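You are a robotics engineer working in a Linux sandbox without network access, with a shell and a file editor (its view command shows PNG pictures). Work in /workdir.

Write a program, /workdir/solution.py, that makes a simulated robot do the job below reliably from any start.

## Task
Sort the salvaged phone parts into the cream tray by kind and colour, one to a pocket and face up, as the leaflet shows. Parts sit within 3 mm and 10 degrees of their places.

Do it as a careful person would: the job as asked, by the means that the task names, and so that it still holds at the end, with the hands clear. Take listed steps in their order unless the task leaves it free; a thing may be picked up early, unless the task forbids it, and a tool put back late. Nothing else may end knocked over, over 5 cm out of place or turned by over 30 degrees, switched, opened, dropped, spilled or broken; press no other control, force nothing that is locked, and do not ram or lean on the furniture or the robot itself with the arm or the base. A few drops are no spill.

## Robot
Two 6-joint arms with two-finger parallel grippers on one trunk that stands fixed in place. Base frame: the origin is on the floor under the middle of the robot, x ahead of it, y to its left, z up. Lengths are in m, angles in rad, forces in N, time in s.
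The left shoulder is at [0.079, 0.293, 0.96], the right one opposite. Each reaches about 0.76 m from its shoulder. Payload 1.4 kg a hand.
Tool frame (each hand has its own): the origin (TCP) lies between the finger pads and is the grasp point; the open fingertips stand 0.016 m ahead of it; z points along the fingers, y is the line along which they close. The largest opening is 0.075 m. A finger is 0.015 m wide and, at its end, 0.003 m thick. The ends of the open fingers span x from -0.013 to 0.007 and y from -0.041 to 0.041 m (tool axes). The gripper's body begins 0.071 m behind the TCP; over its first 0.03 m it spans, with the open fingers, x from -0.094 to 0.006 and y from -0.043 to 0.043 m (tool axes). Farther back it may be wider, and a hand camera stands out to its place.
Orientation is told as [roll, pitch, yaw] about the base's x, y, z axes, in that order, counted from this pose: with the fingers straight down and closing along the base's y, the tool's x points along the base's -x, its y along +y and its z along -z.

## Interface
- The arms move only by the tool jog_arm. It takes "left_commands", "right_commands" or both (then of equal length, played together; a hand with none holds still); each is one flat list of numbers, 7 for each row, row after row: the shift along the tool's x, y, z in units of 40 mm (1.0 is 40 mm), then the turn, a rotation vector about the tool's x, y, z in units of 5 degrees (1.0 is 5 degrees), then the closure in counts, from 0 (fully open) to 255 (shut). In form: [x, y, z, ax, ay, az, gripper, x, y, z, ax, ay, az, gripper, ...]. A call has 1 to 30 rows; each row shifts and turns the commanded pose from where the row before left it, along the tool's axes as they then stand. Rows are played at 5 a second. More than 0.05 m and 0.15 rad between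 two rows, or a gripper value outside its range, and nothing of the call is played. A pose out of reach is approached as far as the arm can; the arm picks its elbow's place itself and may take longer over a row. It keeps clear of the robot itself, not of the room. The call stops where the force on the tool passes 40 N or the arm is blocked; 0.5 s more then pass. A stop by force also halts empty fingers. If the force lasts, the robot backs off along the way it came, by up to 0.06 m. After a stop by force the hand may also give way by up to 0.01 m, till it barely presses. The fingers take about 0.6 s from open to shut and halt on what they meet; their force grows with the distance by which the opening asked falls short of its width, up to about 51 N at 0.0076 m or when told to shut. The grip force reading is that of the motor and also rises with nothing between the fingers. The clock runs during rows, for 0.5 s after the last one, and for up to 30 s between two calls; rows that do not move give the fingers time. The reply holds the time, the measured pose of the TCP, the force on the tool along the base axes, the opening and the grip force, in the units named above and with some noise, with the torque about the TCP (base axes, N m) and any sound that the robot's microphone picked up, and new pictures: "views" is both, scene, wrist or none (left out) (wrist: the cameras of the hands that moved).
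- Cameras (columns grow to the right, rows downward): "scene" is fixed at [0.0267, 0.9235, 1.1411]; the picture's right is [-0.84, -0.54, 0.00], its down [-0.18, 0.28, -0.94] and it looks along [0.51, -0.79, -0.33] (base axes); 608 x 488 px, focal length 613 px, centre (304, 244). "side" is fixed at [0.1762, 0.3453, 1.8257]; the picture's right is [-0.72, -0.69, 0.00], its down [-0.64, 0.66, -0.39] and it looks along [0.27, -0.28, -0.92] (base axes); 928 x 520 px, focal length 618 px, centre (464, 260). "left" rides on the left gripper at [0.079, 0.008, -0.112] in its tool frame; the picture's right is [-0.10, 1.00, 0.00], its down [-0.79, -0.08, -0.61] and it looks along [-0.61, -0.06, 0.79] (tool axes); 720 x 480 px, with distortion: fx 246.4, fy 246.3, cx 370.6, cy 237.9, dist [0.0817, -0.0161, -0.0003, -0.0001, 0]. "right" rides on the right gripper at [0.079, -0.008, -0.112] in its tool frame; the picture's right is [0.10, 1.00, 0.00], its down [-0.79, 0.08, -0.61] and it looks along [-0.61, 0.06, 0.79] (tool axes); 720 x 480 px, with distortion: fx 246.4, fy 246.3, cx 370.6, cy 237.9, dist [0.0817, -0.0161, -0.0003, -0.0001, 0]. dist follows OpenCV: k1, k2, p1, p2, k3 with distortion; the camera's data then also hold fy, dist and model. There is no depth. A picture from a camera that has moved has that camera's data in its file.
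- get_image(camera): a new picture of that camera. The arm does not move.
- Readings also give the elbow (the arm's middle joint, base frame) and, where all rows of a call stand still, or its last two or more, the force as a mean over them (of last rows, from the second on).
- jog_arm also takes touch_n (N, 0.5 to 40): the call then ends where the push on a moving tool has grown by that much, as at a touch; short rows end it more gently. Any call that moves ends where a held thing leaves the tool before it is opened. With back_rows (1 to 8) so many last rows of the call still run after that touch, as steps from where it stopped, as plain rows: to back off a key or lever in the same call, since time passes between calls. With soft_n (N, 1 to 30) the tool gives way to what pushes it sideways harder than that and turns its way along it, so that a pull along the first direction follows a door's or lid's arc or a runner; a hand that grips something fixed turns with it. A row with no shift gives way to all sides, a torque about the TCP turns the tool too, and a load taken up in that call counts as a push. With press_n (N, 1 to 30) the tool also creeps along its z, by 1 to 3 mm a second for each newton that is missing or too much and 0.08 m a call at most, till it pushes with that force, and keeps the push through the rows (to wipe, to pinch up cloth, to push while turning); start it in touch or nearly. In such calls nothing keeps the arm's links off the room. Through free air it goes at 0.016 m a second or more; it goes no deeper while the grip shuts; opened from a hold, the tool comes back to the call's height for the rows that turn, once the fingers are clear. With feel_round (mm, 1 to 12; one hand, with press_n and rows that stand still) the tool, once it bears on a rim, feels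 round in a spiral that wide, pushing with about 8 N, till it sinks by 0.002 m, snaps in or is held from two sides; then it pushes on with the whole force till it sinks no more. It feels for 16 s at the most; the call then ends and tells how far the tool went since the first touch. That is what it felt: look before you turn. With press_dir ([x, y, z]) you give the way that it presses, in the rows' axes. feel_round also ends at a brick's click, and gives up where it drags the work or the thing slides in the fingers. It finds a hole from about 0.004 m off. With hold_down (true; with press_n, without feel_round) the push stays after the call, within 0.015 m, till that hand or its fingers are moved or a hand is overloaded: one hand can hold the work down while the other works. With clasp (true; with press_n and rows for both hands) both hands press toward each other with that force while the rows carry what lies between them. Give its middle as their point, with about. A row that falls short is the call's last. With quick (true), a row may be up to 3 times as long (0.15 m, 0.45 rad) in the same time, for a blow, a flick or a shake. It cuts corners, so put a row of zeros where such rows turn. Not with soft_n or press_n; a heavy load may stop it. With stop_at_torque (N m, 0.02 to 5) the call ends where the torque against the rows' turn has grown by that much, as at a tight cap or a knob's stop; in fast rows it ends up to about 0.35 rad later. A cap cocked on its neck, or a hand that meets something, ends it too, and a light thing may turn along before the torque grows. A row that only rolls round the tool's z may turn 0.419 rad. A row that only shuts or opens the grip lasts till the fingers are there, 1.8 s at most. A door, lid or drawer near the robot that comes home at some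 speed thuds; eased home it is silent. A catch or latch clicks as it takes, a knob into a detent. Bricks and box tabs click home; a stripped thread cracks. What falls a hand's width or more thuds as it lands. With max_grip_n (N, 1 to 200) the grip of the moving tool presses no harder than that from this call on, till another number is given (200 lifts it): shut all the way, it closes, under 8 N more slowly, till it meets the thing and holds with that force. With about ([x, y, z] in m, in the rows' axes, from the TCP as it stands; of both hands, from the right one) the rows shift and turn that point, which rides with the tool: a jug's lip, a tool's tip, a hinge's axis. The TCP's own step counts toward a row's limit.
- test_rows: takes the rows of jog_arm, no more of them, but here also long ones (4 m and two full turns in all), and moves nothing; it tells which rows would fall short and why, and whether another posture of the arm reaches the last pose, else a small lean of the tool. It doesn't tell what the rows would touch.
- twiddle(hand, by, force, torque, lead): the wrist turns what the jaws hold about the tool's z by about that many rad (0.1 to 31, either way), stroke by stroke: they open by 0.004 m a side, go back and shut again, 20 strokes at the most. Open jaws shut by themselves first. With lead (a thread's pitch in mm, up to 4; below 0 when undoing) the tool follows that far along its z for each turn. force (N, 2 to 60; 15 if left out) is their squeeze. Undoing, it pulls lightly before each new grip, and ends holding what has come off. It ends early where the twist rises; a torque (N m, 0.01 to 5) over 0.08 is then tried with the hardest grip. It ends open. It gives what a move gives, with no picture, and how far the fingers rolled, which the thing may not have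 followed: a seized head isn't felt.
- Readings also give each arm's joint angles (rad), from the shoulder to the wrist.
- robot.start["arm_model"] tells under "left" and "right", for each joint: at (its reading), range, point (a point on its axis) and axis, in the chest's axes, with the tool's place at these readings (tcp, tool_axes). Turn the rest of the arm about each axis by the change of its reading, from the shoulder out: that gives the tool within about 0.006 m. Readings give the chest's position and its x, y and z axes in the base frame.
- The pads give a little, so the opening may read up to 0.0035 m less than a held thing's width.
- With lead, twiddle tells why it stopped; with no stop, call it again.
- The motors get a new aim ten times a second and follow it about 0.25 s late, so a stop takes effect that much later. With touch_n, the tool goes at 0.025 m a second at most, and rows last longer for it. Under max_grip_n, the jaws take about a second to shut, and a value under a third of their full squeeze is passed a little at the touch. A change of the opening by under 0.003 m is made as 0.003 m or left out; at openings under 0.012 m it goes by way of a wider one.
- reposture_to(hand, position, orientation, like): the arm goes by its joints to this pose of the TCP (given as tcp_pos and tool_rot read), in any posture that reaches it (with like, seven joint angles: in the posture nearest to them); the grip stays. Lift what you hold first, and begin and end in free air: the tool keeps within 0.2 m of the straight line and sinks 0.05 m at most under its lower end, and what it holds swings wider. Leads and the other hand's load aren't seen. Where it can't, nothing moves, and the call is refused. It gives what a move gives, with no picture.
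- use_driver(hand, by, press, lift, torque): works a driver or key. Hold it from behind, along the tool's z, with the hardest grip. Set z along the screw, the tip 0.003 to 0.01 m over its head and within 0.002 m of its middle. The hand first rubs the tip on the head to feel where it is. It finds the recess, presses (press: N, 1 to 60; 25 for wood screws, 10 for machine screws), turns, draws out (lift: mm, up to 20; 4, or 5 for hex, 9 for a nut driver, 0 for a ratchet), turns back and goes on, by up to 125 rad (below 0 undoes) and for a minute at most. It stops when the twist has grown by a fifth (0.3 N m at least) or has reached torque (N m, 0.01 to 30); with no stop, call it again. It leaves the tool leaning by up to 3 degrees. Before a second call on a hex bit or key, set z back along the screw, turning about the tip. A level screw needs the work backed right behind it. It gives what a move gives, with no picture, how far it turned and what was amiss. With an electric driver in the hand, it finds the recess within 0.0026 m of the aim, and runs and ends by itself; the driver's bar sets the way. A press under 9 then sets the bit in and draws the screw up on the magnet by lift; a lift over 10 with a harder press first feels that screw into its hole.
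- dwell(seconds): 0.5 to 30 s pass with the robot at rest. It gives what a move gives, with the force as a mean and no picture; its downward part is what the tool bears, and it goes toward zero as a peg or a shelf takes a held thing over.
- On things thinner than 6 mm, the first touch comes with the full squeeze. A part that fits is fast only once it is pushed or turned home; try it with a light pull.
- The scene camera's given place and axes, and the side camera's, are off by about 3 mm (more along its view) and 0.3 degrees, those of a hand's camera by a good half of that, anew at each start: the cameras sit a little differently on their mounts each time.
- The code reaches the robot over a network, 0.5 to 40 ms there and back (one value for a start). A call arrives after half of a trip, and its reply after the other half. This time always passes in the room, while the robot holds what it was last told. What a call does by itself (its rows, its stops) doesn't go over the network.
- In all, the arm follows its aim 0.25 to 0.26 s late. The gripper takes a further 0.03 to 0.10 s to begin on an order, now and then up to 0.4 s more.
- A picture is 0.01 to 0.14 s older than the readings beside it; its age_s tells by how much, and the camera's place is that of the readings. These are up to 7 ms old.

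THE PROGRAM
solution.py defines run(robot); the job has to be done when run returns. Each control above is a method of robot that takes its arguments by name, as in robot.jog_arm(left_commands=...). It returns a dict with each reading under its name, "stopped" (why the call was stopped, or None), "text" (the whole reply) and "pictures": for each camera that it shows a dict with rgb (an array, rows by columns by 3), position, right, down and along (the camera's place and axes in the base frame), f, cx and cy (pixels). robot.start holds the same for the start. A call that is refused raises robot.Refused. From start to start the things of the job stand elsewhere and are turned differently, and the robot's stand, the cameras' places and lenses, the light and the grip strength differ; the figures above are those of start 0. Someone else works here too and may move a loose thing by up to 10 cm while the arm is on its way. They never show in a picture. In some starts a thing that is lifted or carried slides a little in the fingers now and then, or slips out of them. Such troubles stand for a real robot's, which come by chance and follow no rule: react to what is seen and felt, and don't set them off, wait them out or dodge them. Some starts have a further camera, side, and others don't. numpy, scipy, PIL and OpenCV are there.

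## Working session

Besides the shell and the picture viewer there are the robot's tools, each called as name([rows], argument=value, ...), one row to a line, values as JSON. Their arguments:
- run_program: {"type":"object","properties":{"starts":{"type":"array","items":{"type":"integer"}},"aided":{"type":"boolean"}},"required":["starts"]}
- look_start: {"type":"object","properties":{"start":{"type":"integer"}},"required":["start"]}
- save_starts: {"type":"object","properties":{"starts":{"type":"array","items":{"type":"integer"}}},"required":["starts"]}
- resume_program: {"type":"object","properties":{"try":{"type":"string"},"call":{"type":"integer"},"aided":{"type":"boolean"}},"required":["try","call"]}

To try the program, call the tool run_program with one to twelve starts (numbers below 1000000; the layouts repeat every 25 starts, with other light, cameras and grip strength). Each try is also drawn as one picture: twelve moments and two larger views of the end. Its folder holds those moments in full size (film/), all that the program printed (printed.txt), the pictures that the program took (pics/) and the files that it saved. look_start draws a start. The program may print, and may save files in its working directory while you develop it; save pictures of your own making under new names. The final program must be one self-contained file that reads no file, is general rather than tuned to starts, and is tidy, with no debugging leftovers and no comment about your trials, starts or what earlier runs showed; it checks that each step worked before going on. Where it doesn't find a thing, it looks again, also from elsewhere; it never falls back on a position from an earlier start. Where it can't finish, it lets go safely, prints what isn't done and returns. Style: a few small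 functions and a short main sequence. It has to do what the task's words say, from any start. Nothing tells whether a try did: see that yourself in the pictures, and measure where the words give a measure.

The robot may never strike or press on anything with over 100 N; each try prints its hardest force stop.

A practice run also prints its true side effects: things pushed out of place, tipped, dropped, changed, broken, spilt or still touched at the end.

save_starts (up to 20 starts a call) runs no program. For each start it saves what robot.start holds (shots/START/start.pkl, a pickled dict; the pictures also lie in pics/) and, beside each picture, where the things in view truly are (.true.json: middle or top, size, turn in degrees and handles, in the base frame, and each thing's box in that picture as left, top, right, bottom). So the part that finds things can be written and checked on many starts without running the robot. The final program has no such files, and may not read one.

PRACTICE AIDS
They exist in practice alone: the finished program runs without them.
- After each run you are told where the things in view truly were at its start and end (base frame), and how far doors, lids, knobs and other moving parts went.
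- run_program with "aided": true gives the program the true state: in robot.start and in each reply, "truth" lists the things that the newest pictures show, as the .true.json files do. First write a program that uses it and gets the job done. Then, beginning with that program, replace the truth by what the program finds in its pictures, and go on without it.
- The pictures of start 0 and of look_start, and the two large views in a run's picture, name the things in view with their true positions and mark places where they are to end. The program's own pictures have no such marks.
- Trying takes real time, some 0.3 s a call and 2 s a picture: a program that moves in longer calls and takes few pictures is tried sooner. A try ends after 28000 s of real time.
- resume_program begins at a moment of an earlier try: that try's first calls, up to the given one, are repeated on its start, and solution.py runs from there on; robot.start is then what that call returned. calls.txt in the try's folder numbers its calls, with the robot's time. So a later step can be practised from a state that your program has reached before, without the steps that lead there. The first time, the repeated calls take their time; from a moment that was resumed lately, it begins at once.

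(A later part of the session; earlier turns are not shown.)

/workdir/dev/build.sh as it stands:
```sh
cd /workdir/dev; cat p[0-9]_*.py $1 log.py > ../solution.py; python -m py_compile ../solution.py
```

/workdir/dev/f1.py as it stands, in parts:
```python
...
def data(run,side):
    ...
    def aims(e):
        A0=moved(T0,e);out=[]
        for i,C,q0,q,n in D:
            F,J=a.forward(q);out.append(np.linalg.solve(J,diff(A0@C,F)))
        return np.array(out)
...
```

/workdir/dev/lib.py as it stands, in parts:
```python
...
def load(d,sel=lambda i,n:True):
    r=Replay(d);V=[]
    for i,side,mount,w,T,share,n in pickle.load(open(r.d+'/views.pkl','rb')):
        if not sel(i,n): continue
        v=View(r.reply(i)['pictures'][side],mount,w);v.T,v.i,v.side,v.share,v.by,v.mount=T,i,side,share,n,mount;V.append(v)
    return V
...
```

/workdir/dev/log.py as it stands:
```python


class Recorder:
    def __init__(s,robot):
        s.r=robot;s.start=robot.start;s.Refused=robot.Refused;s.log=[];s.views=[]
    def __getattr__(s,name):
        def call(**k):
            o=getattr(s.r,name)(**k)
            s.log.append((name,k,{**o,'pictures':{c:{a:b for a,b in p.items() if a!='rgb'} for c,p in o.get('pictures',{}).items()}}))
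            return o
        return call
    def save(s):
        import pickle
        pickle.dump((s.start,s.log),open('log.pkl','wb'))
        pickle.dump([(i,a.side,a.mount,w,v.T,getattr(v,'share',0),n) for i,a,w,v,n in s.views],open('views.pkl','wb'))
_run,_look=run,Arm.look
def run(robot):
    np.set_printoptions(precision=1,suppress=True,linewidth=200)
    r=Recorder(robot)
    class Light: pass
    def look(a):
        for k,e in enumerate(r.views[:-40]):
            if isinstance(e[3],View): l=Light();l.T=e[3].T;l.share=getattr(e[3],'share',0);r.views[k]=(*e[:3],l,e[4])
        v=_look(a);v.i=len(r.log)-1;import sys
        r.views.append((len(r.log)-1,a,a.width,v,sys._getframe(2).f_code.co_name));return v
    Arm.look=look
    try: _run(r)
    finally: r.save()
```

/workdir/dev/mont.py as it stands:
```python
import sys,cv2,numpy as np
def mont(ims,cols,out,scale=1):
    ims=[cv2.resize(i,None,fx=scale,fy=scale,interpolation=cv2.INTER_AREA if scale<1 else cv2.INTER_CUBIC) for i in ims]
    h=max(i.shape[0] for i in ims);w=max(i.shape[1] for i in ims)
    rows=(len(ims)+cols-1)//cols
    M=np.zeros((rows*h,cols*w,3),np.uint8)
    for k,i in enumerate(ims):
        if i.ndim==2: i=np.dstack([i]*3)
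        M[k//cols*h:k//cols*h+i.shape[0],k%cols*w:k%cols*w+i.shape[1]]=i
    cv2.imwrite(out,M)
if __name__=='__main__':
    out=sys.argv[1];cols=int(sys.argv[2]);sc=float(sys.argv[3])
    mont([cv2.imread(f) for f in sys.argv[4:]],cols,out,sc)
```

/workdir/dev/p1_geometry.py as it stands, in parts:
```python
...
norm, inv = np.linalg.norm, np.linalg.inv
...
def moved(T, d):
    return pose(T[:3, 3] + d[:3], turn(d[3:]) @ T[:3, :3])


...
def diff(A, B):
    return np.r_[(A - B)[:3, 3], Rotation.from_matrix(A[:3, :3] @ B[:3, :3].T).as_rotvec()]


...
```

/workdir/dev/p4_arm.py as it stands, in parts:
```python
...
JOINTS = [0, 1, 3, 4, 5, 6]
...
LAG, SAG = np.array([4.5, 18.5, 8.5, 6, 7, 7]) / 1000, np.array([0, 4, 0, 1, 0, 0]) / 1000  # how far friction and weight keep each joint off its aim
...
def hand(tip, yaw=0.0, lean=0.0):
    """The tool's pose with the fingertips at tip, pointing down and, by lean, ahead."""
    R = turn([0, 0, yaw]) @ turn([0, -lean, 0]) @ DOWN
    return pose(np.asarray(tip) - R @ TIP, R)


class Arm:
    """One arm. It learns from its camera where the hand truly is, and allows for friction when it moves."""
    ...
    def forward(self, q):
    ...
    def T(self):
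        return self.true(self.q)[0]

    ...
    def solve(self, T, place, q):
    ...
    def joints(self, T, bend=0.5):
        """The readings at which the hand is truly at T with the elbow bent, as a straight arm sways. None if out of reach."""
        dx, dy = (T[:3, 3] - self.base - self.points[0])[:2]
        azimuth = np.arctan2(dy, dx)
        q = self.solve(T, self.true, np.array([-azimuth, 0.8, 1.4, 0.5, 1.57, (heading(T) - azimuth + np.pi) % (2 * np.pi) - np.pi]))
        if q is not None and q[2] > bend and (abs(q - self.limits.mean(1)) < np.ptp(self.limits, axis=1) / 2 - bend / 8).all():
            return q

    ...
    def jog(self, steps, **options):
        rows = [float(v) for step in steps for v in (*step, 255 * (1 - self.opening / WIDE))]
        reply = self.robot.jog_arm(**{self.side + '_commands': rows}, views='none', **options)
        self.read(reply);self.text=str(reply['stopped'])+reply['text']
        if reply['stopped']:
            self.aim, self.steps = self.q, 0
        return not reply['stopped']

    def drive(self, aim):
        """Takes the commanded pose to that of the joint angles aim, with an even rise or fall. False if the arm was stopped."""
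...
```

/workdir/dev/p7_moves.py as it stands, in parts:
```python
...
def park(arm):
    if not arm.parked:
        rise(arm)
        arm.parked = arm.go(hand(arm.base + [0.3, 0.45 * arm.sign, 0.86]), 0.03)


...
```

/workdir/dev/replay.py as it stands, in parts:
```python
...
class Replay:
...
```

```bash
cd /workdir/dev; cat > f3.py <<'E'
from f1 import *
run,side=sys.argv[1:3]
a,T0,D=data(run,side)
FJ=[a.forward(d[3]) for d in D];J=np.array([f[1] for f in FJ])
dq=np.array([d[3]-d[2] for d in D]);mv=abs(dq)>.003;way=np.sign(dq)
e0=np.array([diff(T0@d[1],f[0]) for d,f in zip(D,FJ)])
G=np.stack([(np.array([diff(moved(T0,s)@d[1],f[0]) for d,f in zip(D,FJ)])-e0)*1e4 for s in np.eye(6)*1e-4],2)
for w in (.05,.1,.2,.4,1):
  for lam in (0,.01,.02,.03,.05,.08):
    W=np.array([1,1,1,w,w,w]);JW=J*W[:,None];K=np.linalg.solve(JW.transpose(0,2,1)@JW+lam**2*np.eye(6),JW.transpose(0,2,1)*W)
    def res(p): return np.r_[(((K@(e0+G@p[:6])[...,None])[...,0]-way*p[6:12]-p[12:18])*mv).ravel()*1e3,p[12]*1e3]
    s=least_squares(res,np.r_[np.zeros(6),LAG,np.zeros(6)],loss='soft_l1',f_scale=2,x_scale=1e-3);p=s.x
    R=res(p)[:-1].reshape(-1,6)
    print(w,lam,'sd',np.array([R[mv[:,j],j].std() for j in range(6)]),'lag',p[6:12]*1e3,'sag',p[12:]*1e3,'E',p[:6]*1e3)
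E
python f3.py '018*' left
```

```text
0.05 0 sd [ 2.8  5.7 10.9  7.9  3.1  2.4] lag [ 4.4 16.6  1.7  6.6  5.9  8. ] sag [ 0.3 -2.7  9.9  2.6  4.8 -0.7] E [-2.1  1.  -0.4  6.3  6.8  0.4]
0.05 0.01 sd [2.8 4.8 8.  5.7 2.9 2.3] lag [ 4.4 16.2  1.2  4.9  5.6  7.6] sag [ 0.1 -5.6 10.3  3.2  4.8 -0.6] E [-2.4  1.   0.5  6.   5.2  0.7]
0.05 0.02 sd [2.9 4.1 5.1 4.  2.5 2.2] lag [ 4.3 15.4  0.6  3.1  4.8  6.8] sag [ -0.  -10.6  12.1   5.    5.   -0.9] E [-3.3  1.3  1.5  5.9  2.   0.4]
0.05 0.03 sd [2.9 3.9 3.8 3.6 2.1 1.8] lag [ 4.  14.8  0.3  2.1  3.9  5.8] sag [  0.  -12.5   9.6   7.1   4.3  -1.4] E [-3.3  1.3  2.5  5.1 -1.4 -0.5]
0.05 0.05 sd [2.9 3.9 3.1 3.7 1.5 1.2] lag [ 3.5 13.8 -0.2  1.5  2.4  3.9] sag [  0.4 -13.5   7.7   8.7   3.3  -1.6] E [-3.7  1.1  3.1  4.9 -6.  -1.6]
0.05 0.08 sd [2.8 3.8 2.9 3.8 1.3 0.7] lag [ 3.  12.9 -0.4  1.2  1.1  2.2] sag [  0.8 -13.1   6.9   9.9   1.8  -1.2] E [-4.2  0.8  3.3  5.3 -7.  -2. ]
0.1 0 sd [ 2.8  5.7 10.9  7.9  3.1  2.4] lag [ 4.4 16.6  1.7  6.6  5.9  8. ] sag [ 0.3 -2.7  9.9  2.6  4.8 -0.7] E [-2.1  1.  -0.4  6.3  6.8  0.4]
0.1 0.01 sd [2.8 5.3 9.8 7.1 3.1 2.4] lag [ 4.4 16.5  1.5  6.   5.8  7.9] sag [ 0.3 -3.7  9.6  3.3  4.8 -0.7] E [-2.2  1.   0.   6.2  6.3  0.5]
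0.1 0.02 sd [2.8 4.8 7.8 5.7 2.9 2.3] lag [ 4.3 16.1  1.1  4.9  5.6  7.6] sag [ 0.1 -5.7 10.1  3.4  4.8 -0.6] E [-2.4  1.1  0.5  5.9  5.2  0.7]
0.1 0.03 sd [2.9 4.3 6.1 4.5 2.7 2.3] lag [ 4.3 15.6  0.8  3.8  5.2  7.3] sag [ 0.  -8.3 11.8  3.6  4.9 -0.6] E [-3.   1.2  0.9  6.   3.8  0.7]
0.1 0.05 sd [2.9 3.9 4.1 3.6 2.3 1.9] lag [ 4.1 14.9  0.4  2.5  4.3  6.3] sag [ -0.1 -11.8  10.4   6.7   4.6  -1.1] E [-3.4  1.4  2.3  5.5  0.4  0.1]
0.1 0.08 sd [2.8 3.7 3.1 3.4 1.7 1.4] lag [ 3.5 13.7 -0.1  1.7  3.1  4.7] sag [  0.1 -14.    8.4   8.8   3.9  -1.4] E [-3.8  1.3  3.5  5.  -3.8 -0.4]
0.2 0 sd [ 2.8  5.7 10.9  7.9  3.1  2.4] lag [ 4.4 16.6  1.7  6.6  5.9  8. ] sag [ 0.3 -2.7  9.9  2.6  4.8 -0.7] E [-2.1  1.  -0.4  6.3  6.8  0.4]
0.2 0.01 sd [ 2.8  5.5 10.5  7.6  3.1  2.4] lag [ 4.4 16.5  1.6  6.4  5.9  8. ] sag [ 0.3 -3.1  9.7  2.9  4.8 -0.7] E [-2.1  1.  -0.2  6.3  6.6  0.4]
0.2 0.02 sd [2.8 5.2 9.4 7.  3.1 2.4] lag [ 4.4 16.5  1.5  5.9  5.8  7.9] sag [ 0.2 -3.9  9.3  3.6  4.8 -0.7] E [-2.2  1.   0.2  6.1  6.2  0.5]
0.2 0.03 sd [2.8 4.9 8.2 6.2 3.  2.3] lag [ 4.3 16.2  1.3  5.3  5.7  7.7] sag [ 0.1 -4.9  9.   4.1  4.7 -0.7] E [-2.2  1.   0.5  6.   5.8  0.5]
0.2 0.05 sd [2.8 4.3 6.1 4.9 2.8 2.2] lag [ 4.2 15.5  0.9  4.1  5.4  7.4] sag [-0.1 -7.   9.4  4.4  4.6 -0.7] E [-2.6  1.2  1.1  5.7  4.6  0.7]
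0.2 0.08 sd [2.7 3.8 4.1 3.7 2.5 2. ] lag [ 3.9 14.5  0.5  3.   4.7  6.6] sag [-0.2 -9.9  9.4  6.1  4.5 -0.7] E [-3.2  1.4  2.   5.5  2.6  0.8]
0.4 0 sd [ 2.8  5.7 10.9  7.9  3.1  2.4] lag [ 4.4 16.6  1.7  6.6  5.9  8. ] sag [ 0.3 -2.7  9.9  2.6  4.8 -0.7] E [-2.1  1.  -0.4  6.3  6.8  0.4]
0.4 0.01 sd [ 2.8  5.6 10.7  7.8  3.1  2.4] lag [ 4.4 16.5  1.7  6.5  5.9  8. ] sag [ 0.3 -2.9  9.8  2.8  4.8 -0.7] E [-2.1  1.  -0.3  6.3  6.7  0.4]
0.4 0.02 sd [ 2.8  5.4 10.   7.4  3.1  2.4] lag [ 4.4 16.5  1.6  6.3  5.9  7.9] sag [ 0.3 -3.4  9.4  3.3  4.8 -0.7] E [-2.1  1.  -0.   6.2  6.6  0.4]
0.4 0.03 sd [2.8 5.2 9.2 7.  3.1 2.4] lag [ 4.3 16.4  1.5  6.   5.8  7.9] sag [ 0.2 -4.   8.8  4.1  4.7 -0.8] E [-2.1  1.   0.3  6.1  6.4  0.4]
0.4 0.05 sd [2.7 4.7 7.4 6.1 3.  2.3] lag [ 4.2 16.1  1.3  5.2  5.7  7.7] sag [ 0.  -5.   6.5  6.3  4.4 -0.9] E [-2.   1.1  1.1  5.8  6.   0.5]
0.4 0.08 sd [2.5 4.1 5.3 4.9 2.9 2. ] lag [ 3.6 15.   1.   4.1  5.5  7.3] sag [-0.2 -6.4  2.3  9.1  3.6 -0.6] E [-1.4  1.   2.7  4.6  4.6  0.8]
1 0 sd [ 2.8  5.7 10.9  7.9  3.1  2.4] lag [ 4.4 16.6  1.7  6.6  5.9  8. ] sag [ 0.3 -2.7  9.9  2.6  4.8 -0.7] E [-2.1  1.  -0.4  6.3  6.8  0.4]
1 0.01 sd [ 2.8  5.6 10.7  7.8  3.1  2.4] lag [ 4.4 16.5  1.7  6.5  5.9  8. ] sag [ 0.3 -2.8  9.8  2.8  4.8 -0.7] E [-2.1  1.  -0.3  6.3  6.8  0.4]
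1 0.02 sd [ 2.8  5.5 10.2  7.6  3.1  2.4] lag [ 4.4 16.5  1.6  6.4  5.9  8. ] sag [ 0.3 -3.2  9.5  3.2  4.8 -0.7] E [-2.1  1.  -0.1  6.2  6.7  0.4]
1 0.03 sd [2.8 5.3 9.6 7.3 3.1 2.4] lag [ 4.4 16.4  1.5  6.2  5.9  7.9] sag [ 0.2 -3.7  8.9  4.   4.7 -0.8] E [-2.1  1.   0.2  6.2  6.6  0.4]
1 0.05 sd [2.7 4.8 8.  6.6 3.1 2.3] lag [ 4.2 16.2  1.4  5.7  5.8  7.8] sag [ 0.  -4.5  6.3  6.7  4.5 -0.9] E [-2.   1.1  1.   6.   6.5  0.4]
1 0.08 sd [2.5 4.2 5.9 5.6 3.  2.1] lag [ 3.5 15.5  1.3  4.8  5.8  7.5] sag [-0.1 -5.7 -3.8 15.1  3.2 -0.9] E [-0.4  0.7  4.   4.3  5.1  0.3]
```

```bash
cd /workdir/dev; cat > f4.py <<'E'
from f1 import *
run,side=sys.argv[1:3]
a,T0,D=data(run,side);r=Replay(run)
f=lambda v,w=5,p=0:' '.join(f'%{w}.{p}f'%x for x in v*1e3)
A0=moved(T0,np.array([-2.1,1,-.4,6.3,6.8,.4])*1e-3);prev=None
for d in D[int(sys.argv[3]):int(sys.argv[4])]:
    o=r.log[d[0]][2];raw=np.array(o[side+'_joint angles'])[JOINTS];F=a.forward(d[3])[0];C=A0@d[1];qa=a.solve(C,a.forward,d[3])
    if prev is not None: print('%3d %2d t%.1f'%(d[0],d[4],o['t']),'raw',f(raw[1:4]),'draw',f((raw-prev[0])[1:4]),'dq',f((d[3]-d[2])[1:4]),'| da',f((qa-prev[1])[1:4]),'| dC',f(diff(C,prev[2])[[0,2,4]],6,1),'| C-F',f(diff(C,F)[[0,2,4]],5,1),'F',o[side+'_wrist_force'])
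    prev=raw,qa,C
E
python f4.py '018*' left 22 62
```

```text
 24 24 t57.3 raw   204  2363    14 draw  -815  1283  -501 dq  -817  1285  -503 | da  -828  1283  -501 | dC -197.6   25.2  -29.2 | C-F  -1.2   1.9  -7.6 F [3.4, -2.2, -1.1]
 25 30 t63.9 raw  1182   675   750 draw   978 -1688   736 dq   979 -1689   737 | da  1018 -1720   763 | dC  221.6   -9.5   28.8 | C-F  -3.5  -9.4  19.3 F [-9.0, 4.5, 0.7]
 26  1 t64.6 raw  1182   675   750 draw     0     0     0 dq    -0    -0     0 | da    -0     0    -0 | dC    0.0    0.0    0.0 | C-F  -3.5  -9.5  19.3 F [-8.5, 4.7, -0.4]
 27  4 t66.0 raw  1189   742   681 draw     7    67   -69 dq     1    77   -76 | da   -28   115  -107 | dC   -1.0  -13.5   -8.9 | C-F  -2.1  -2.6   3.4 F [4.3, -2.7, 0.9]
 28  2 t66.9 raw  1189   742   674 draw     0     0    -7 dq     2    -5    -4 | da     1   -18     3 | dC    4.4    5.3  -15.3 | C-F   0.3   2.0  -4.9 F [1.2, -0.5, -0.3]
 29  2 t67.9 raw  1189   770   637 draw     0    28   -37 dq     1    27   -35 | da     3    34   -32 | dC   -2.0  -10.4    4.7 | C-F  -2.3  -2.0   6.7 F [5.4, -2.0, -0.5]
 30  2 t68.8 raw  1189   754   653 draw     0   -16    16 dq     1   -19    18 | da     1   -20    15 | dC    1.5    5.1   -4.2 | C-F  -1.4  -1.0   1.6 F [0.3, -0.5, -0.4]
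 31  2 t69.8 raw  1189   754   653 draw     0     0     0 dq    -1     2    -2 | da     2     3    -3 | dC   -0.3   -1.6    2.1 | C-F  -1.7  -2.6   4.6 F [1.4, -0.2, 0.4]
 32 24 t75.1 raw   241  2311    49 draw  -948  1557  -604 dq  -947  1555  -603 | da  -959  1553  -599 | dC -226.9   24.9   -3.2 | C-F  -1.7   2.1  -5.5 F [3.6, -1.8, -2.1]
 33 23 t80.3 raw  1068   897   648 draw   827 -1414   599 dq   828 -1415   600 | da   854 -1418   606 | dC  204.4   -9.5   26.4 | C-F  -4.7  -8.8  19.0 F [-7.3, 4.1, -0.1]
 34  3 t81.5 raw  1068   965   578 draw     0    68   -70 dq    -0    68   -70 | da   -12    81   -89 | dC   -1.3  -13.0   -9.4 | C-F  -2.9  -5.0   5.5 F [6.4, -1.9, 0.2]
 35  2 t82.4 raw  1075   977   553 draw     7    12   -25 dq     6    14   -26 | da    31    -8   -13 | dC    0.8  -13.7    8.1 | C-F  -3.2 -12.9  19.6 F [-4.1, 1.5, 1.8]
 36  2 t83.4 raw  1075   981   548 draw     0     4    -5 dq     1     2    -6 | da   -25    14    -2 | dC    0.9    9.6  -12.9 | C-F  -2.8  -2.3   8.9 F [0.3, -0.3, -0.1]
 37 25 t88.9 raw   257  2288    40 draw  -818  1307  -508 dq  -819  1307  -506 | da  -834  1314  -516 | dC -187.1   27.0  -11.3 | C-F  -2.2   1.8  -6.6 F [3.7, -1.5, -0.6]
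 38 25 t94.5 raw  1042   948   616 draw   785 -1340   576 dq   785 -1340   575 | da   819 -1358   594 | dC  191.0  -10.5   28.3 | C-F  -5.1 -10.0  23.8 F [-7.2, 3.2, 0.1]
 39  2 t95.4 raw  1042   915   642 draw     0   -33    26 dq    -1   -33    27 | da   -18    -2     2 | dC    0.5   10.3  -12.5 | C-F  -6.1  -8.8  16.2 F [-6.6, 2.7, -0.2]
 40  2 t96.4 raw  1042   951   620 draw     0    36   -22 dq    -1    40   -25 | da     0    20   -14 | dC   -1.4   -5.2    0.9 | C-F  -3.1  -3.6   5.1 F [4.1, -1.3, 1.9]
 41  2 t97.3 raw  1066   958   583 draw    24     7   -37 dq    27     2   -32 | da    49     4   -35 | dC   -0.5  -26.2   23.6 | C-F  -6.2 -16.7  28.6 F [3.9, -0.9, 0.9]
 42  2 t98.3 raw  1075   958   585 draw     9     0     2 dq     9     1    -0 | da     1     2     2 | dC   -0.5   -1.2    3.0 | C-F  -5.5 -12.6  22.6 F [-2.7, 1.6, 0.6]
 43  2 t99.2 raw  1075   976   562 draw     0    18   -23 dq     0    17   -22 | da   -16    27   -27 | dC    1.8    2.5  -18.7 | C-F  -4.0  -6.2  11.2 F [1.0, -0.3, 0.5]
 44  2 t100.2 raw  1075   979   559 draw     0     3    -3 dq    -0     3    -3 | da     0    -9     5 | dC    0.4    2.1    0.9 | C-F  -3.4  -3.6  12.1 F [-1.6, 0.2, 0.3]
 45 21 t104.9 raw   356  2154    87 draw  -719  1175  -472 dq  -719  1173  -470 | da  -740  1183  -478 | dC -168.3   27.7  -22.7 | C-F  -2.9   2.9  -7.6 F [3.5, -1.9, -0.8]
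 46 23 t110.1 raw  1056   923   637 draw   700 -1231   550 dq   699 -1225   546 | da   737 -1250   566 | dC  161.1  -10.6   26.4 | C-F  -4.2  -8.6  17.9 F [-8.6, 4.7, 0.2]
 47  3 t111.2 raw  1091   920   614 draw    35    -3   -23 dq    34    -3   -23 | da    31    19   -44 | dC   -1.0  -20.5   17.2 | C-F  -5.4 -12.3  23.0 F [-2.0, 0.4, 1.6]
 48  2 t112.2 raw  1091   934   595 draw     0    14   -19 dq    -0    12   -19 | da   -15    28   -27 | dC    1.1    1.5  -16.2 | C-F  -5.2  -8.4  13.8 F [2.2, -1.3, 1.0]
 49  2 t113.2 raw  1100   939   588 draw     9     5    -7 dq     8     5    -8 | da    23   -16    12 | dC   -2.4   -8.7   20.3 | C-F  -6.4 -11.3  27.0 F [-5.3, 1.9, 0.5]
 50  2 t114.1 raw  1098   937   599 draw    -2    -2    11 dq    -1    -3    14 | da   -40     4     3 | dC    4.8   20.8  -32.5 | C-F   0.4   9.0 -14.5 F [-0.4, -0.4, -0.5]
 51  2 t115.1 raw  1098   927   597 draw     0   -10    -2 dq    -1    -8    -4 | da    22   -19     2 | dC    1.2   -6.6    5.3 | C-F  -1.6  -1.0   2.8 F [-4.3, 2.3, -0.9]
 52  2 t116.0 raw  1098   927   604 draw     0     0     7 dq     2    -5    11 | da    -1     8     7 | dC   -3.4   -2.8   13.4 | C-F  -4.1  -3.6   9.2 F [-3.7, 2.8, 0.0]
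 53 28 t122.2 raw   138  2442     3 draw  -960  1515  -601 dq  -961  1519  -603 | da  -973  1513  -603 | dC -220.7   27.0  -38.6 | C-F  -2.3   1.8  -6.3 F [2.7, -1.8, -0.7]
 54 27 t128.1 raw  1021   991   590 draw   883 -1451   587 dq   883 -1453   589 | da   920 -1477   613 | dC  223.5   -9.6   28.5 | C-F  -4.8  -9.2  25.3 F [-6.3, 3.6, -0.6]
 55  3 t129.3 raw  1058   979   572 draw    37   -12   -18 dq    35    -6   -23 | da    30    23   -48 | dC   -1.2  -20.7   14.8 | C-F  -6.9 -14.1  28.0 F [0.1, -0.4, 1.2]
 56  2 t130.3 raw  1058   991   572 draw     0    12     0 dq     1     8     4 | da   -17    -7    18 | dC    0.9   10.1   -6.8 | C-F  -3.2  -0.3   9.2 F [-6.3, 2.7, 0.5]
 57  2 t131.3 raw  1058  1002   553 draw     0    11   -19 dq     0    10   -19 | da     1    36   -46 | dC    0.3   -8.6   -8.9 | C-F  -4.0  -7.1   9.3 F [1.9, -0.3, 0.4]
 58  2 t132.2 raw  1059  1009   550 draw     1     7    -3 dq     2     8    -4 | da    22   -16    14 | dC   -2.4   -8.0   18.4 | C-F  -4.7 -12.0  21.9 F [-2.0, 1.4, 1.8]
 59  2 t133.2 raw  1058  1014   536 draw    -1     5   -14 dq    -2     8   -17 | da   -20     7   -16 | dC    4.5    9.8  -26.2 | C-F  -2.0  -2.3   6.5 F [1.7, -1.6, -0.7]
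 60  2 t134.2 raw  1058  1014   536 draw     0     0     0 dq    -0     1    -1 | da    -2     8    -3 | dC   -1.3   -1.1    2.6 | C-F  -3.3  -3.3   9.2 F [-0.4, -0.4, -0.3]
 61  2 t135.1 raw  1058  1019   531 draw     0     5    -5 dq     0     4    -4 | da    -0     1    -1 | dC    0.0   -0.1   -0.2 | C-F  -3.0  -2.3   9.0 F [3.9, -2.3, 1.0]
 62  2 t136.1 raw  1054  1025   534 draw    -4     6     3 dq    -3     5     5 | da   -22     3     8 | dC    0.9   11.0  -11.3 | C-F  -0.4   8.9  -8.3 F [6.8, -1.9, -1.3]
```

```bash
cd /workdir/dev; cat > f5.py <<'E'
from f1 import *
run,side=sys.argv[1:3]
a,T0,D=data(run,side);r=Replay(run)
f=lambda v,w=5,p=0:' '.join(f'%{w}.{p}f'%x for x in v*1e3)
A0=moved(T0,np.array([-2.1,1,-.4,6.3,6.8,.4])*1e-3);prev=None
for d in D[int(sys.argv[3]):int(sys.argv[4])]:
    o=r.log[d[0]][2];raw=np.array(o[side+'_joint angles'])[JOINTS];F,J=a.forward(raw);C=A0@d[1];qa=a.solve(C,a.forward,d[3])
    tau=-J.T@np.r_[o[side+'_wrist_force'],o[side+'_moment']]
    if prev is not None: print('%3d'%(d[0]),'draw',f((raw-prev[0])),'| a-q',f(qa-raw,4),'| tau',f(tau/1e3,5,2))
    prev=raw,qa,C
E
python f5.py '018*' left 22 62
```

```text
 24 draw  -188  -815  1283  -501   -80  -176 | a-q   -6  -15   12   -6    1  -13 | tau -0.54  0.06  1.08  0.64  0.28 -0.15
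 25 draw   216   978 -1688   736   113   190 | a-q    4   26  -20   21   17    5 | tau  0.67 -0.92 -2.10 -2.16 -0.19  0.24
 26 draw     0     0     0     0     0     0 | a-q    4   26  -20   21   17    5 | tau  0.91 -1.52 -2.38 -2.17 -0.24  0.23
 27 draw    -1     7    67   -69   -15    -1 | a-q    1  -10   27  -17   -1   -0 | tau -0.64  1.25  1.52  1.14  0.16 -0.12
 28 draw    -2     0     0    -7     1    -4 | a-q    1   -9    9   -7    4   -8 | tau -0.00  0.01  0.22  0.25  0.01 -0.06
 29 draw     2     0    28   -37     0    -2 | a-q   -2   -6   15   -2    5  -11 | tau -0.04  0.63  1.32  1.23  0.03 -0.08
 30 draw     0     0   -16    16     0     0 | a-q   -1   -5   12   -3    7   -1 | tau -0.21 -0.14  0.00  0.09  0.03 -0.01
 31 draw     0     0     0     0     0    -7 | a-q   -2   -4   14   -6    4  -10 | tau  0.24  0.45  0.49  0.34 -0.04 -0.09
 32 draw   -39  -948  1557  -604    -7   -27 | a-q   -1  -15   10   -0    4   -5 | tau -0.22 -0.20  0.96  0.67  0.09 -0.08
 33 draw    58   827 -1414   599    35    50 | a-q    1   12    6    7   12    9 | tau  0.67 -1.18 -2.21 -1.86 -0.19  0.25
 34 draw    -4     0    68   -70   -17     0 | a-q    3   -0   19  -12   -0   -0 | tau  0.28  1.06  1.86  1.44 -0.10 -0.07
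 35 draw     0     7    12   -25     2     0 | a-q    0   24   -1    0    2   -1 | tau -0.01  0.27 -0.70 -0.87 -0.03  0.06
 36 draw     0     0     4    -5     0     9 | a-q   -1   -1    9    3    5    6 | tau -0.13  0.01  0.08  0.08  0.00  0.04
 37 draw  -223  -818  1307  -508  -102  -203 | a-q   -6  -17   15   -5   -0  -10 | tau -0.31  0.30  1.33  0.79  0.13 -0.10
 38 draw   183   785 -1340   576   100   161 | a-q    5   17   -3   13    9    7 | tau  0.41 -0.98 -2.04 -1.72 -0.11  0.18
 39 draw     5     0   -33    26    -5     0 | a-q    6   -1   29  -11   -1    7 | tau  0.30 -1.03 -1.93 -1.62 -0.12  0.11
 40 draw     0     0    36   -22     1     0 | a-q    7   -1   13   -3   13    7 | tau  0.01  1.60  1.74  1.07  0.00 -0.03
 41 draw    -1    24     7   -37   -12    -2 | a-q    1   24   10   -2    2    1 | tau  0.24  1.03  1.33  0.89 -0.09 -0.03
 42 draw    -2     9     0     2     0    -5 | a-q    1   16   11   -2    6   -9 | tau  0.43 -0.15 -0.68 -0.65 -0.17  0.05
 43 draw     0     0    18   -23    11     7 | a-q   -0    1   20   -5    7    7 | tau -0.04  0.43  0.45  0.26  0.02  0.03
 44 draw     2     0     3    -3    -4     0 | a-q   -1    1    8    2   -4   -0 | tau -0.15 -0.09 -0.36 -0.34  0.02 -0.01
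 45 draw  -102  -719  1175  -472   -45   -86 | a-q   -4  -21   16   -4   -4  -11 | tau -0.41  0.19  1.21  0.74  0.17 -0.09
 46 draw   140   700 -1231   550    66   123 | a-q    5   16   -2   12   16    7 | tau  0.76 -1.20 -2.51 -2.15 -0.23  0.26
 47 draw     0    35    -3   -23   -14     0 | a-q    0   12   19   -8   -5   -1 | tau -0.18  0.51 -0.11 -0.41  0.01  0.03
 48 draw     0     0    14   -19     4     8 | a-q    0   -2   33  -16    2    4 | tau -0.30  0.92  1.00  0.61  0.13 -0.04
 49 draw     0     9     5    -7    -7    -7 | a-q    0   12   12    3   -0   -9 | tau -0.02 -0.63 -1.42 -1.23  0.01  0.04
 50 draw     0    -2    -2    11     0    -3 | a-q    1  -26   17   -5    5   -9 | tau -0.28 -0.27 -0.18 -0.05  0.13 -0.07
 51 draw     0     0   -10    -2     0     0 | a-q    0   -4    9   -2    5   -0 | tau  0.36 -1.24 -1.61 -1.13 -0.07  0.09
 52 draw    -2     0     0     7     0     0 | a-q    2   -4   17   -1    6   -1 | tau  0.78 -0.69 -1.23 -0.99 -0.27  0.13
 53 draw  -218  -960  1515  -601   -95  -190 | a-q   -7  -18   15   -3   -0  -14 | tau -0.40  0.16  0.96  0.57  0.18 -0.11
 54 draw   183   883 -1451   587   100   157 | a-q    5   20  -12   23   10    9 | tau  0.81 -1.26 -2.11 -1.60 -0.23  0.17
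 55 draw     0    37   -12   -18   -21     0 | a-q    1   12   24   -8   -3   -1 | tau -0.20  0.69  0.45  0.14  0.03 -0.01
 56 draw    -3     0    12     0     0     0 | a-q    3   -4    5   11    4   -1 | tau  0.38 -0.75 -1.75 -1.47 -0.13  0.07
 57 draw     2     0    11   -19     2    -7 | a-q   -2   -3   30  -16    3   -7 | tau  0.20  0.46  0.61  0.40 -0.05 -0.02
 58 draw     1     1     7    -3     0     7 | a-q   -1   18    7    1    5    7 | tau  0.38  0.59 -0.13 -0.41 -0.15  0.09
 59 draw     0    -1     5   -14     0    -6 | a-q   -1   -1   10   -1    3   -6 | tau -0.54 -0.05  0.39  0.42  0.20 -0.12
 60 draw     0     0     0     0     0     4 | a-q   -0   -3   17   -4    4    4 | tau -0.30 -0.21 -0.18 -0.09  0.10 -0.01
 61 draw     0     0     5    -5     0    -5 | a-q   -0   -3   13    0    4   -6 | tau -0.54  1.26  1.60  1.06  0.19 -0.12
 62 draw    -1    -4     6     3     0     5 | a-q    1  -22   10    5    4    7 | tau  0.18  0.41  1.62  1.47 -0.03 -0.05
```

```bash
cd /workdir/dev; cat > f6.py <<'E'
from f1 import *
for run,side in (('018*','left'),('018*','right'),('016*','left')):
    a,T0,D=data(run,side);r=Replay(run)
    A0=moved(T0,np.array([-2.1,1,-.4,6.3,6.8,.4])*1e-3);prev=None;X=[]
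    for d in D:
        o=r.log[d[0]][2];raw=np.array(o[side+'_joint angles'])[JOINTS];F,J=a.forward(raw);C=A0@d[1];qa=a.solve(C,a.forward,d[3])
        if prev is not None and qa is not None and raw[2]<1.15 and abs(raw[2]-prev[2])>.004:
            g=np.linalg.inv(J)[2];res=(qa-raw)[2]-np.sign(raw[2]-prev[2])*.008
            X.append((*C[:3,3],*g[:3],res,*(qa-raw),*(raw-prev),*(qa-pa)))
        prev,pa=raw,qa
    X=np.array(X);s=norm(X[:,3:6],axis=1);y=X[:,6]/s;y-=np.median(y)
    print(run,side,len(X),'radial sd mm',round(y.std()*1e3,2),'sens',s.mean())
    for per in (.0005,.001,.002):
        print('  period',per,[round(abs(np.mean(y*np.exp(2j*np.pi*X[:,k]/per)))*1e3,3) for k in range(3)])
    print('  corr with a-q',np.round([np.corrcoef(y,X[:,7+k])[0,1] for k in range(6)],2)*100,'sign dq',np.round([np.corrcoef(y,np.sign(X[:,13+k]))[0,1] for k in range(6)],2)*100,'da',np.round([np.corrcoef(y,np.clip(X[:,19+k],-.03,.03))[0,1] for k in range(6)],2)*100)
E
python f6.py; sed -n 1,12p ../runs/018_start26/calls.txt | cut -c1-300
```

```text
018* left 31 radial sd mm 0.96 sens 11.31768755224268
  period 0.0005 [np.float64(0.045), np.float64(0.199), np.float64(0.17)]
  period 0.001 [np.float64(0.134), np.float64(0.095), np.float64(0.005)]
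  period 0.002 [np.float64(0.25), np.float64(0.116), np.float64(0.08)]
  corr with a-q [  3. -36.  74. -58. -27.  -2.] sign dq [ 16. -13. -28.   1. -18. -10.] da [ -9. -19.  27. -24. -22. -13.]
018* right 65 radial sd mm 1.2 sens 13.881666764867592
  period 0.0005 [np.float64(0.072), np.float64(0.146), np.float64(0.156)]
  period 0.001 [np.float64(0.178), np.float64(0.25), np.float64(0.083)]
  period 0.002 [np.float64(0.195), np.float64(0.109), np.float64(0.114)]
  corr with a-q [  8. -44.  77. -71.   6. -30.] sign dq [  3.  -1. -41.  23.  -8. -14.] da [ -0. -10. -13.   4.  -4. -14.]
016* left 15 radial sd mm 0.95 sens 11.865520632975414
  period 0.0005 [np.float64(0.142), np.float64(0.245), np.float64(0.313)]
  period 0.001 [np.float64(0.288), np.float64(0.19), np.float64(0.021)]
  period 0.002 [np.float64(0.336), np.float64(0.155), np.float64(0.173)]
  corr with a-q [-14. -61.  74. -53.  -7.   2.] sign dq [-35. -43. -26.  30. -13.   2.] da [-17. -40.   3.  26.  -7.   5.]
1 4.2 s jog_arm
2 9.4 s jog_arm
3 14.7 s jog_arm
4 15.9 s jog_arm
5 16.8 s jog_arm
6 17.8 s jog_arm
7 18.7 s jog_arm
8 19.7 s jog_arm
9 24.4 s jog_arm
10 29.8 s jog_arm
11 30.8 s jog_arm
12 31.7 s jog_arm
```

```bash
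cd /workdir/dev; cat > x_ik.py <<'E'


def run(robot):
    import pickle
    L, R = arms = [Arm(robot, s) for s in ('left', 'right')]
    park(R);a=L;D=[]
    raw=lambda: np.array(robot.log[-1][2]['left_joint angles'])[JOINTS]
    def rows(aims):
        P=[a.forward(q)[0] for q in [a.aim]+list(aims)];a.aim=aims[-1]
        a.jog([diff(inv(x) @ y, np.eye(4)) / ([0.04] * 3 + [np.radians(5)] * 3) for x,y in zip(P,P[1:])])
    def do(tag,d,n,mode=0):
        for _ in range(n):
            b=a.aim+np.array(d)*1e-3;w=np.eye(6)[5]*.06
            rows([[b],[b,b,b,b,b],[b+w,b-w,b+w,b],list(np.linspace(a.aim,b,6)[1:])][mode])
            D.append((tag,mode,a.aim,raw()))
    H=hand(a.base+(.61,.11,.83),0,.56);qH=a.joints(H)
    for mode in (0,2,3):
        a.drive(a.joints(hand(a.base+[.42,.25,.85],0,.5)));a.drive(qH);D.append(('arrive',mode,a.aim,raw()))
        do('zero',[0]*6,2,mode)
        do('j2-',[0,-8,0,0,0,0],6,mode)
        do('j1+',[15,0,0,0,0,0],3,mode)
        do('all',[0,-8,10,10,0,0],6,mode)
        do('sing',[0,-10,20,-10,0,0],5,mode)
        do('sing-',[0,10,-20,10,0,0],7,mode)
        do('j3+',[0,0,8,0,0,0],6,mode)
        do('j4-',[0,0,0,-8,0,0],5,mode)
    pickle.dump(D,open('D.pkl','wb'))
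E
sh build.sh x_ik.py
```

```text
(no output)
```

run_program(starts=[26])

```text
start 26: the program ran to its end; ended at 181 s after 127 calls; force stops 0; side effects: none; picture: runs/019_start26/film.png
truly, at the start (base frame, m): charge port board middle [0.571, -0.363, 0.732], turned 66.0 degrees; charge port board middle [0.635, -0.377, 0.732], turned -119.0 degrees; charge port board middle [0.545, 0.338, 0.732], turned 100.0 degrees; charge port board middle [0.607, 0.338, 0.732], turned 101.0 degrees; charge port board middle [0.549, 0.246, 0.732], turned -84.0 degrees; charge port board middle [0.422, 0.338, 0.732], turned -96.0 degrees; dual sim holder middle [0.53, -0.259, 0.731], turned -104.0 degrees; dual sim holder middle [0.596, -0.274, 0.731], turned 78.0 degrees; dual sim holder middle [0.511, -0.351, 0.731], turned 75.0 degrees; dual sim holder middle [0.363, 0.338, 0.731], turned -111.0 degrees; dual sim holder middle [0.657, -0.287, 0.731], turned -113.0 degrees; dual sim holder middle [0.605, 0.246, 0.731], turned 75.0 degrees; camera bezel middle [0.415, -0.234, 0.731], turned -121.0 degrees; camera module middle [0.387, 0.188, 0.726], turned -65.0 degrees; camera bezel middle [0.39, -0.323, 0.731], turned -90.0 degrees; camera module middle [0.477, -0.365, 0.727], turned 30.0 degrees
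truly, at the end (base frame, m): charge port board middle [0.571, -0.363, 0.732], turned 66.0 degrees; charge port board middle [0.635, -0.377, 0.732], turned -119.0 degrees; charge port board middle [0.545, 0.338, 0.732], turned 100.0 degrees; charge port board middle [0.607, 0.338, 0.732], turned 101.0 degrees; charge port board middle [0.549, 0.246, 0.732], turned -84.0 degrees; charge port board middle [0.422, 0.338, 0.732], turned -96.0 degrees; dual sim holder middle [0.53, -0.259, 0.731], turned -104.0 degrees; dual sim holder middle [0.596, -0.274, 0.731], turned 78.0 degrees; dual sim holder middle [0.511, -0.351, 0.731], turned 75.0 degrees; dual sim holder middle [0.363, 0.338, 0.731], turned -111.0 degrees; dual sim holder middle [0.657, -0.287, 0.731], turned -113.0 degrees; dual sim holder middle [0.605, 0.246, 0.731], turned 75.0 degrees; camera bezel middle [0.415, -0.234, 0.731], turned -121.0 degrees; camera module middle [0.387, 0.188, 0.726], turned -65.0 degrees; camera bezel middle [0.39, -0.323, 0.731], turned -90.0 degrees; camera module middle [0.477, -0.365, 0.727], turned 30.0 degrees
```

```bash
cd /workdir/dev; cat > f7.py <<'E'
from lib import *
D=pickle.load(open(glob.glob('/workdir/runs/019*')[-1]+'/D.pkl','rb'));n=len(D)//3
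f=lambda v:' '.join('%4.0f'%x for x in v*1e3)
print(D[0][3])
for i in range(n):
    print('%-6s'%D[i][0],' || '.join(f((D[i+k*n][3]-D[max(i-1,0)+k*n][3])[1:4])+' |'+f((D[i+k*n][2]-D[i+k*n][3])[1:4]) for k in range(3)))
E
python f7.py
```

```text
[0.4 1.  0.9 0.7 1.8 0.3]
arrive    0    0    0 |   7    7   -1 ||    0    0    0 |  21  -14    4 ||    0    0    0 |  17  -10    1
zero      0    0    0 |   7    7   -1 ||    7    0    1 |  14  -14    3 ||   -2    0    0 |  19  -10    1
zero      0    0    0 |   7    7   -1 ||    0   -9    6 |  14   -5   -3 ||    0    0    0 |  19  -10    1
j2-       2   -9    5 |  -3   16   -6 ||    0   -7    1 |   6    2   -4 ||    7  -14    2 |   4    4   -1
j2-       0   -2    4 | -11   18  -10 ||    0    4   -3 |  -2   -2   -1 ||   -2    0    2 |  -2    4   -3
j2-      -2   -3    7 | -17   21  -17 ||    0    0    0 | -10   -2   -1 ||    0   -8    8 | -10   12  -11
j2-       0    2   -6 | -25   19  -11 ||   -2   -7    2 | -16    5   -3 ||    0    3   -5 | -18    9   -6
j2-      -5    3   -5 | -28   16   -6 ||   -3   -4    5 | -21    9   -8 ||   -5    7   -3 | -21    2   -3
j2-     -12    4    0 | -24   12   -6 ||   -4   -7    9 | -25   16  -17 ||  -12    5    0 | -17   -3   -3
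j1+       1    0    0 | -25   12   -6 ||   -5    9   -7 | -20    7  -10 ||   -9   13  -13 |  -8  -16   10
j1+      -1    0    0 | -24   12   -6 ||   -7    0   -4 | -13    7   -6 ||    0   -7    6 |  -8   -9    4
j1+      -6    3   -2 | -18    9   -4 ||   -2    0    4 | -11    7  -10 ||    0    0    0 |  -8   -9    4
all     -12   23   -1 | -14   -4    7 ||   -5   16    1 | -14    1   -1 ||   -2   -4   21 | -14    5   -7
all      -3    5   17 | -19    1   -0 ||   -9   12   11 | -13   -1   -2 ||  -12   26   -2 | -10  -11    5
all      -6    5    4 | -21    6    6 ||   -8   12    5 | -13   -3    3 ||   -5    0   14 | -13   -1    1
all      -7    2   15 | -22   14    1 ||   -2   -2   21 | -19    9   -8 ||  -11   25    3 | -10  -16    8
all     -12   17    6 | -18    7    5 ||  -16   23    2 | -11   -4   -0 ||    0   -9   16 | -18    3    2
all     -14   20    5 | -12   -3   10 ||   -8    7   12 | -11   -1   -2 ||   -5    5    5 | -21    8    7
sing     -7   15    0 | -15    2   -0 ||    0    7   -5 | -21   12   -7 ||   -9   14    0 | -22   14   -3
sing    -10   23   -7 | -15   -1   -3 ||   -9   19   -6 | -22   13  -11 ||  -10   19   -3 | -22   15  -10
sing    -11   19   -9 | -14    0   -4 ||   -5   11   -5 | -27   22  -16 ||  -12   27  -11 | -20    8   -9
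sing    -14   23  -10 | -10   -3   -4 ||  -23   36  -15 | -14    6  -11 ||   -6    8   -5 | -24   20  -14
sing     -5   21  -14 | -15   -4   -0 ||   -7   18  -13 | -17    8   -8 ||  -14   26  -12 | -20   14  -12
sing-     0    0    0 |  -5  -24   10 ||    0  -14    9 |  -7    2   -7 ||    0    0    0 | -10   -6   -2
sing-     0  -18    5 |   5  -26   15 ||    0  -16   11 |   3   -2   -8 ||    2  -29    7 |  -2    3    1
sing-     0  -22    9 |  15  -24   16 ||    3  -19    5 |  10   -3   -3 ||    0  -16    7 |   8   -1    4
sing-     2  -14    5 |  23  -30   21 ||   11  -25    5 |   9    2    2 ||    2  -14    5 |  16   -7    9
sing-    12  -32   16 |  21  -18   15 ||    9  -19   17 |  10    1   -5 ||    7  -10    5 |  19  -17   14
sing-    12  -21   10 |  19  -17   15 ||    7  -16    9 |  13   -3   -4 ||   12  -21   11 |  17  -16   13
sing-     9  -21   12 |  20  -16   13 ||   15  -36   19 |   8   13  -13 ||    4  -13    7 |  23  -23   16
j3+       0    6    0 |  20  -14   13 ||    4    7   -5 |   4   14   -8 ||   12  -12   10 |  11   -3    6
j3+       4    0    7 |  16   -6    6 ||    0   17   -3 |   4    5   -5 ||    3   -3   11 |   8    8   -5
j3+       3    1    5 |  13    1    1 ||    3   -7    8 |   1   20  -13 ||    0    7   -2 |   8    9   -3
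j3+       2   16   -5 |  11   -7    6 ||    0   12   -3 |   1   16  -10 ||    2    3    5 |   6   14   -8
j3+       0    2    0 |  11   -1    6 ||    2   13    0 |  -1   11  -10 ||    2   11   -2 |   4   11   -6
j3+      -2    0    5 |  13    7    1 ||    0    1    5 |  -1   18  -15 ||    0   10    2 |   4    9   -8
j4-       2   12   -8 |  11   -5    1 ||   -2   13  -17 |   1    5   -6 ||    7  -10   -2 |  -3   19  -14
j4-       0   -2    0 |  11   -3   -7 ||    0    0   -7 |   1    5   -7 ||    0    0   -3 |  -3   19  -19
j4-       0    2   -7 |  11   -5   -8 ||    0   -2   -6 |   1    7   -9 ||    0    0   -9 |  -3   19  -18
j4-       0   -2   -6 |  11   -3  -10 ||    0   -2   -5 |   1    9  -12 ||    5  -13   -5 |  -8   32  -21
j4-       0    0    0 |  11   -3  -18 ||    0   -3   -3 |   1   12  -17 ||    2    6  -21 | -10   26   -8
```

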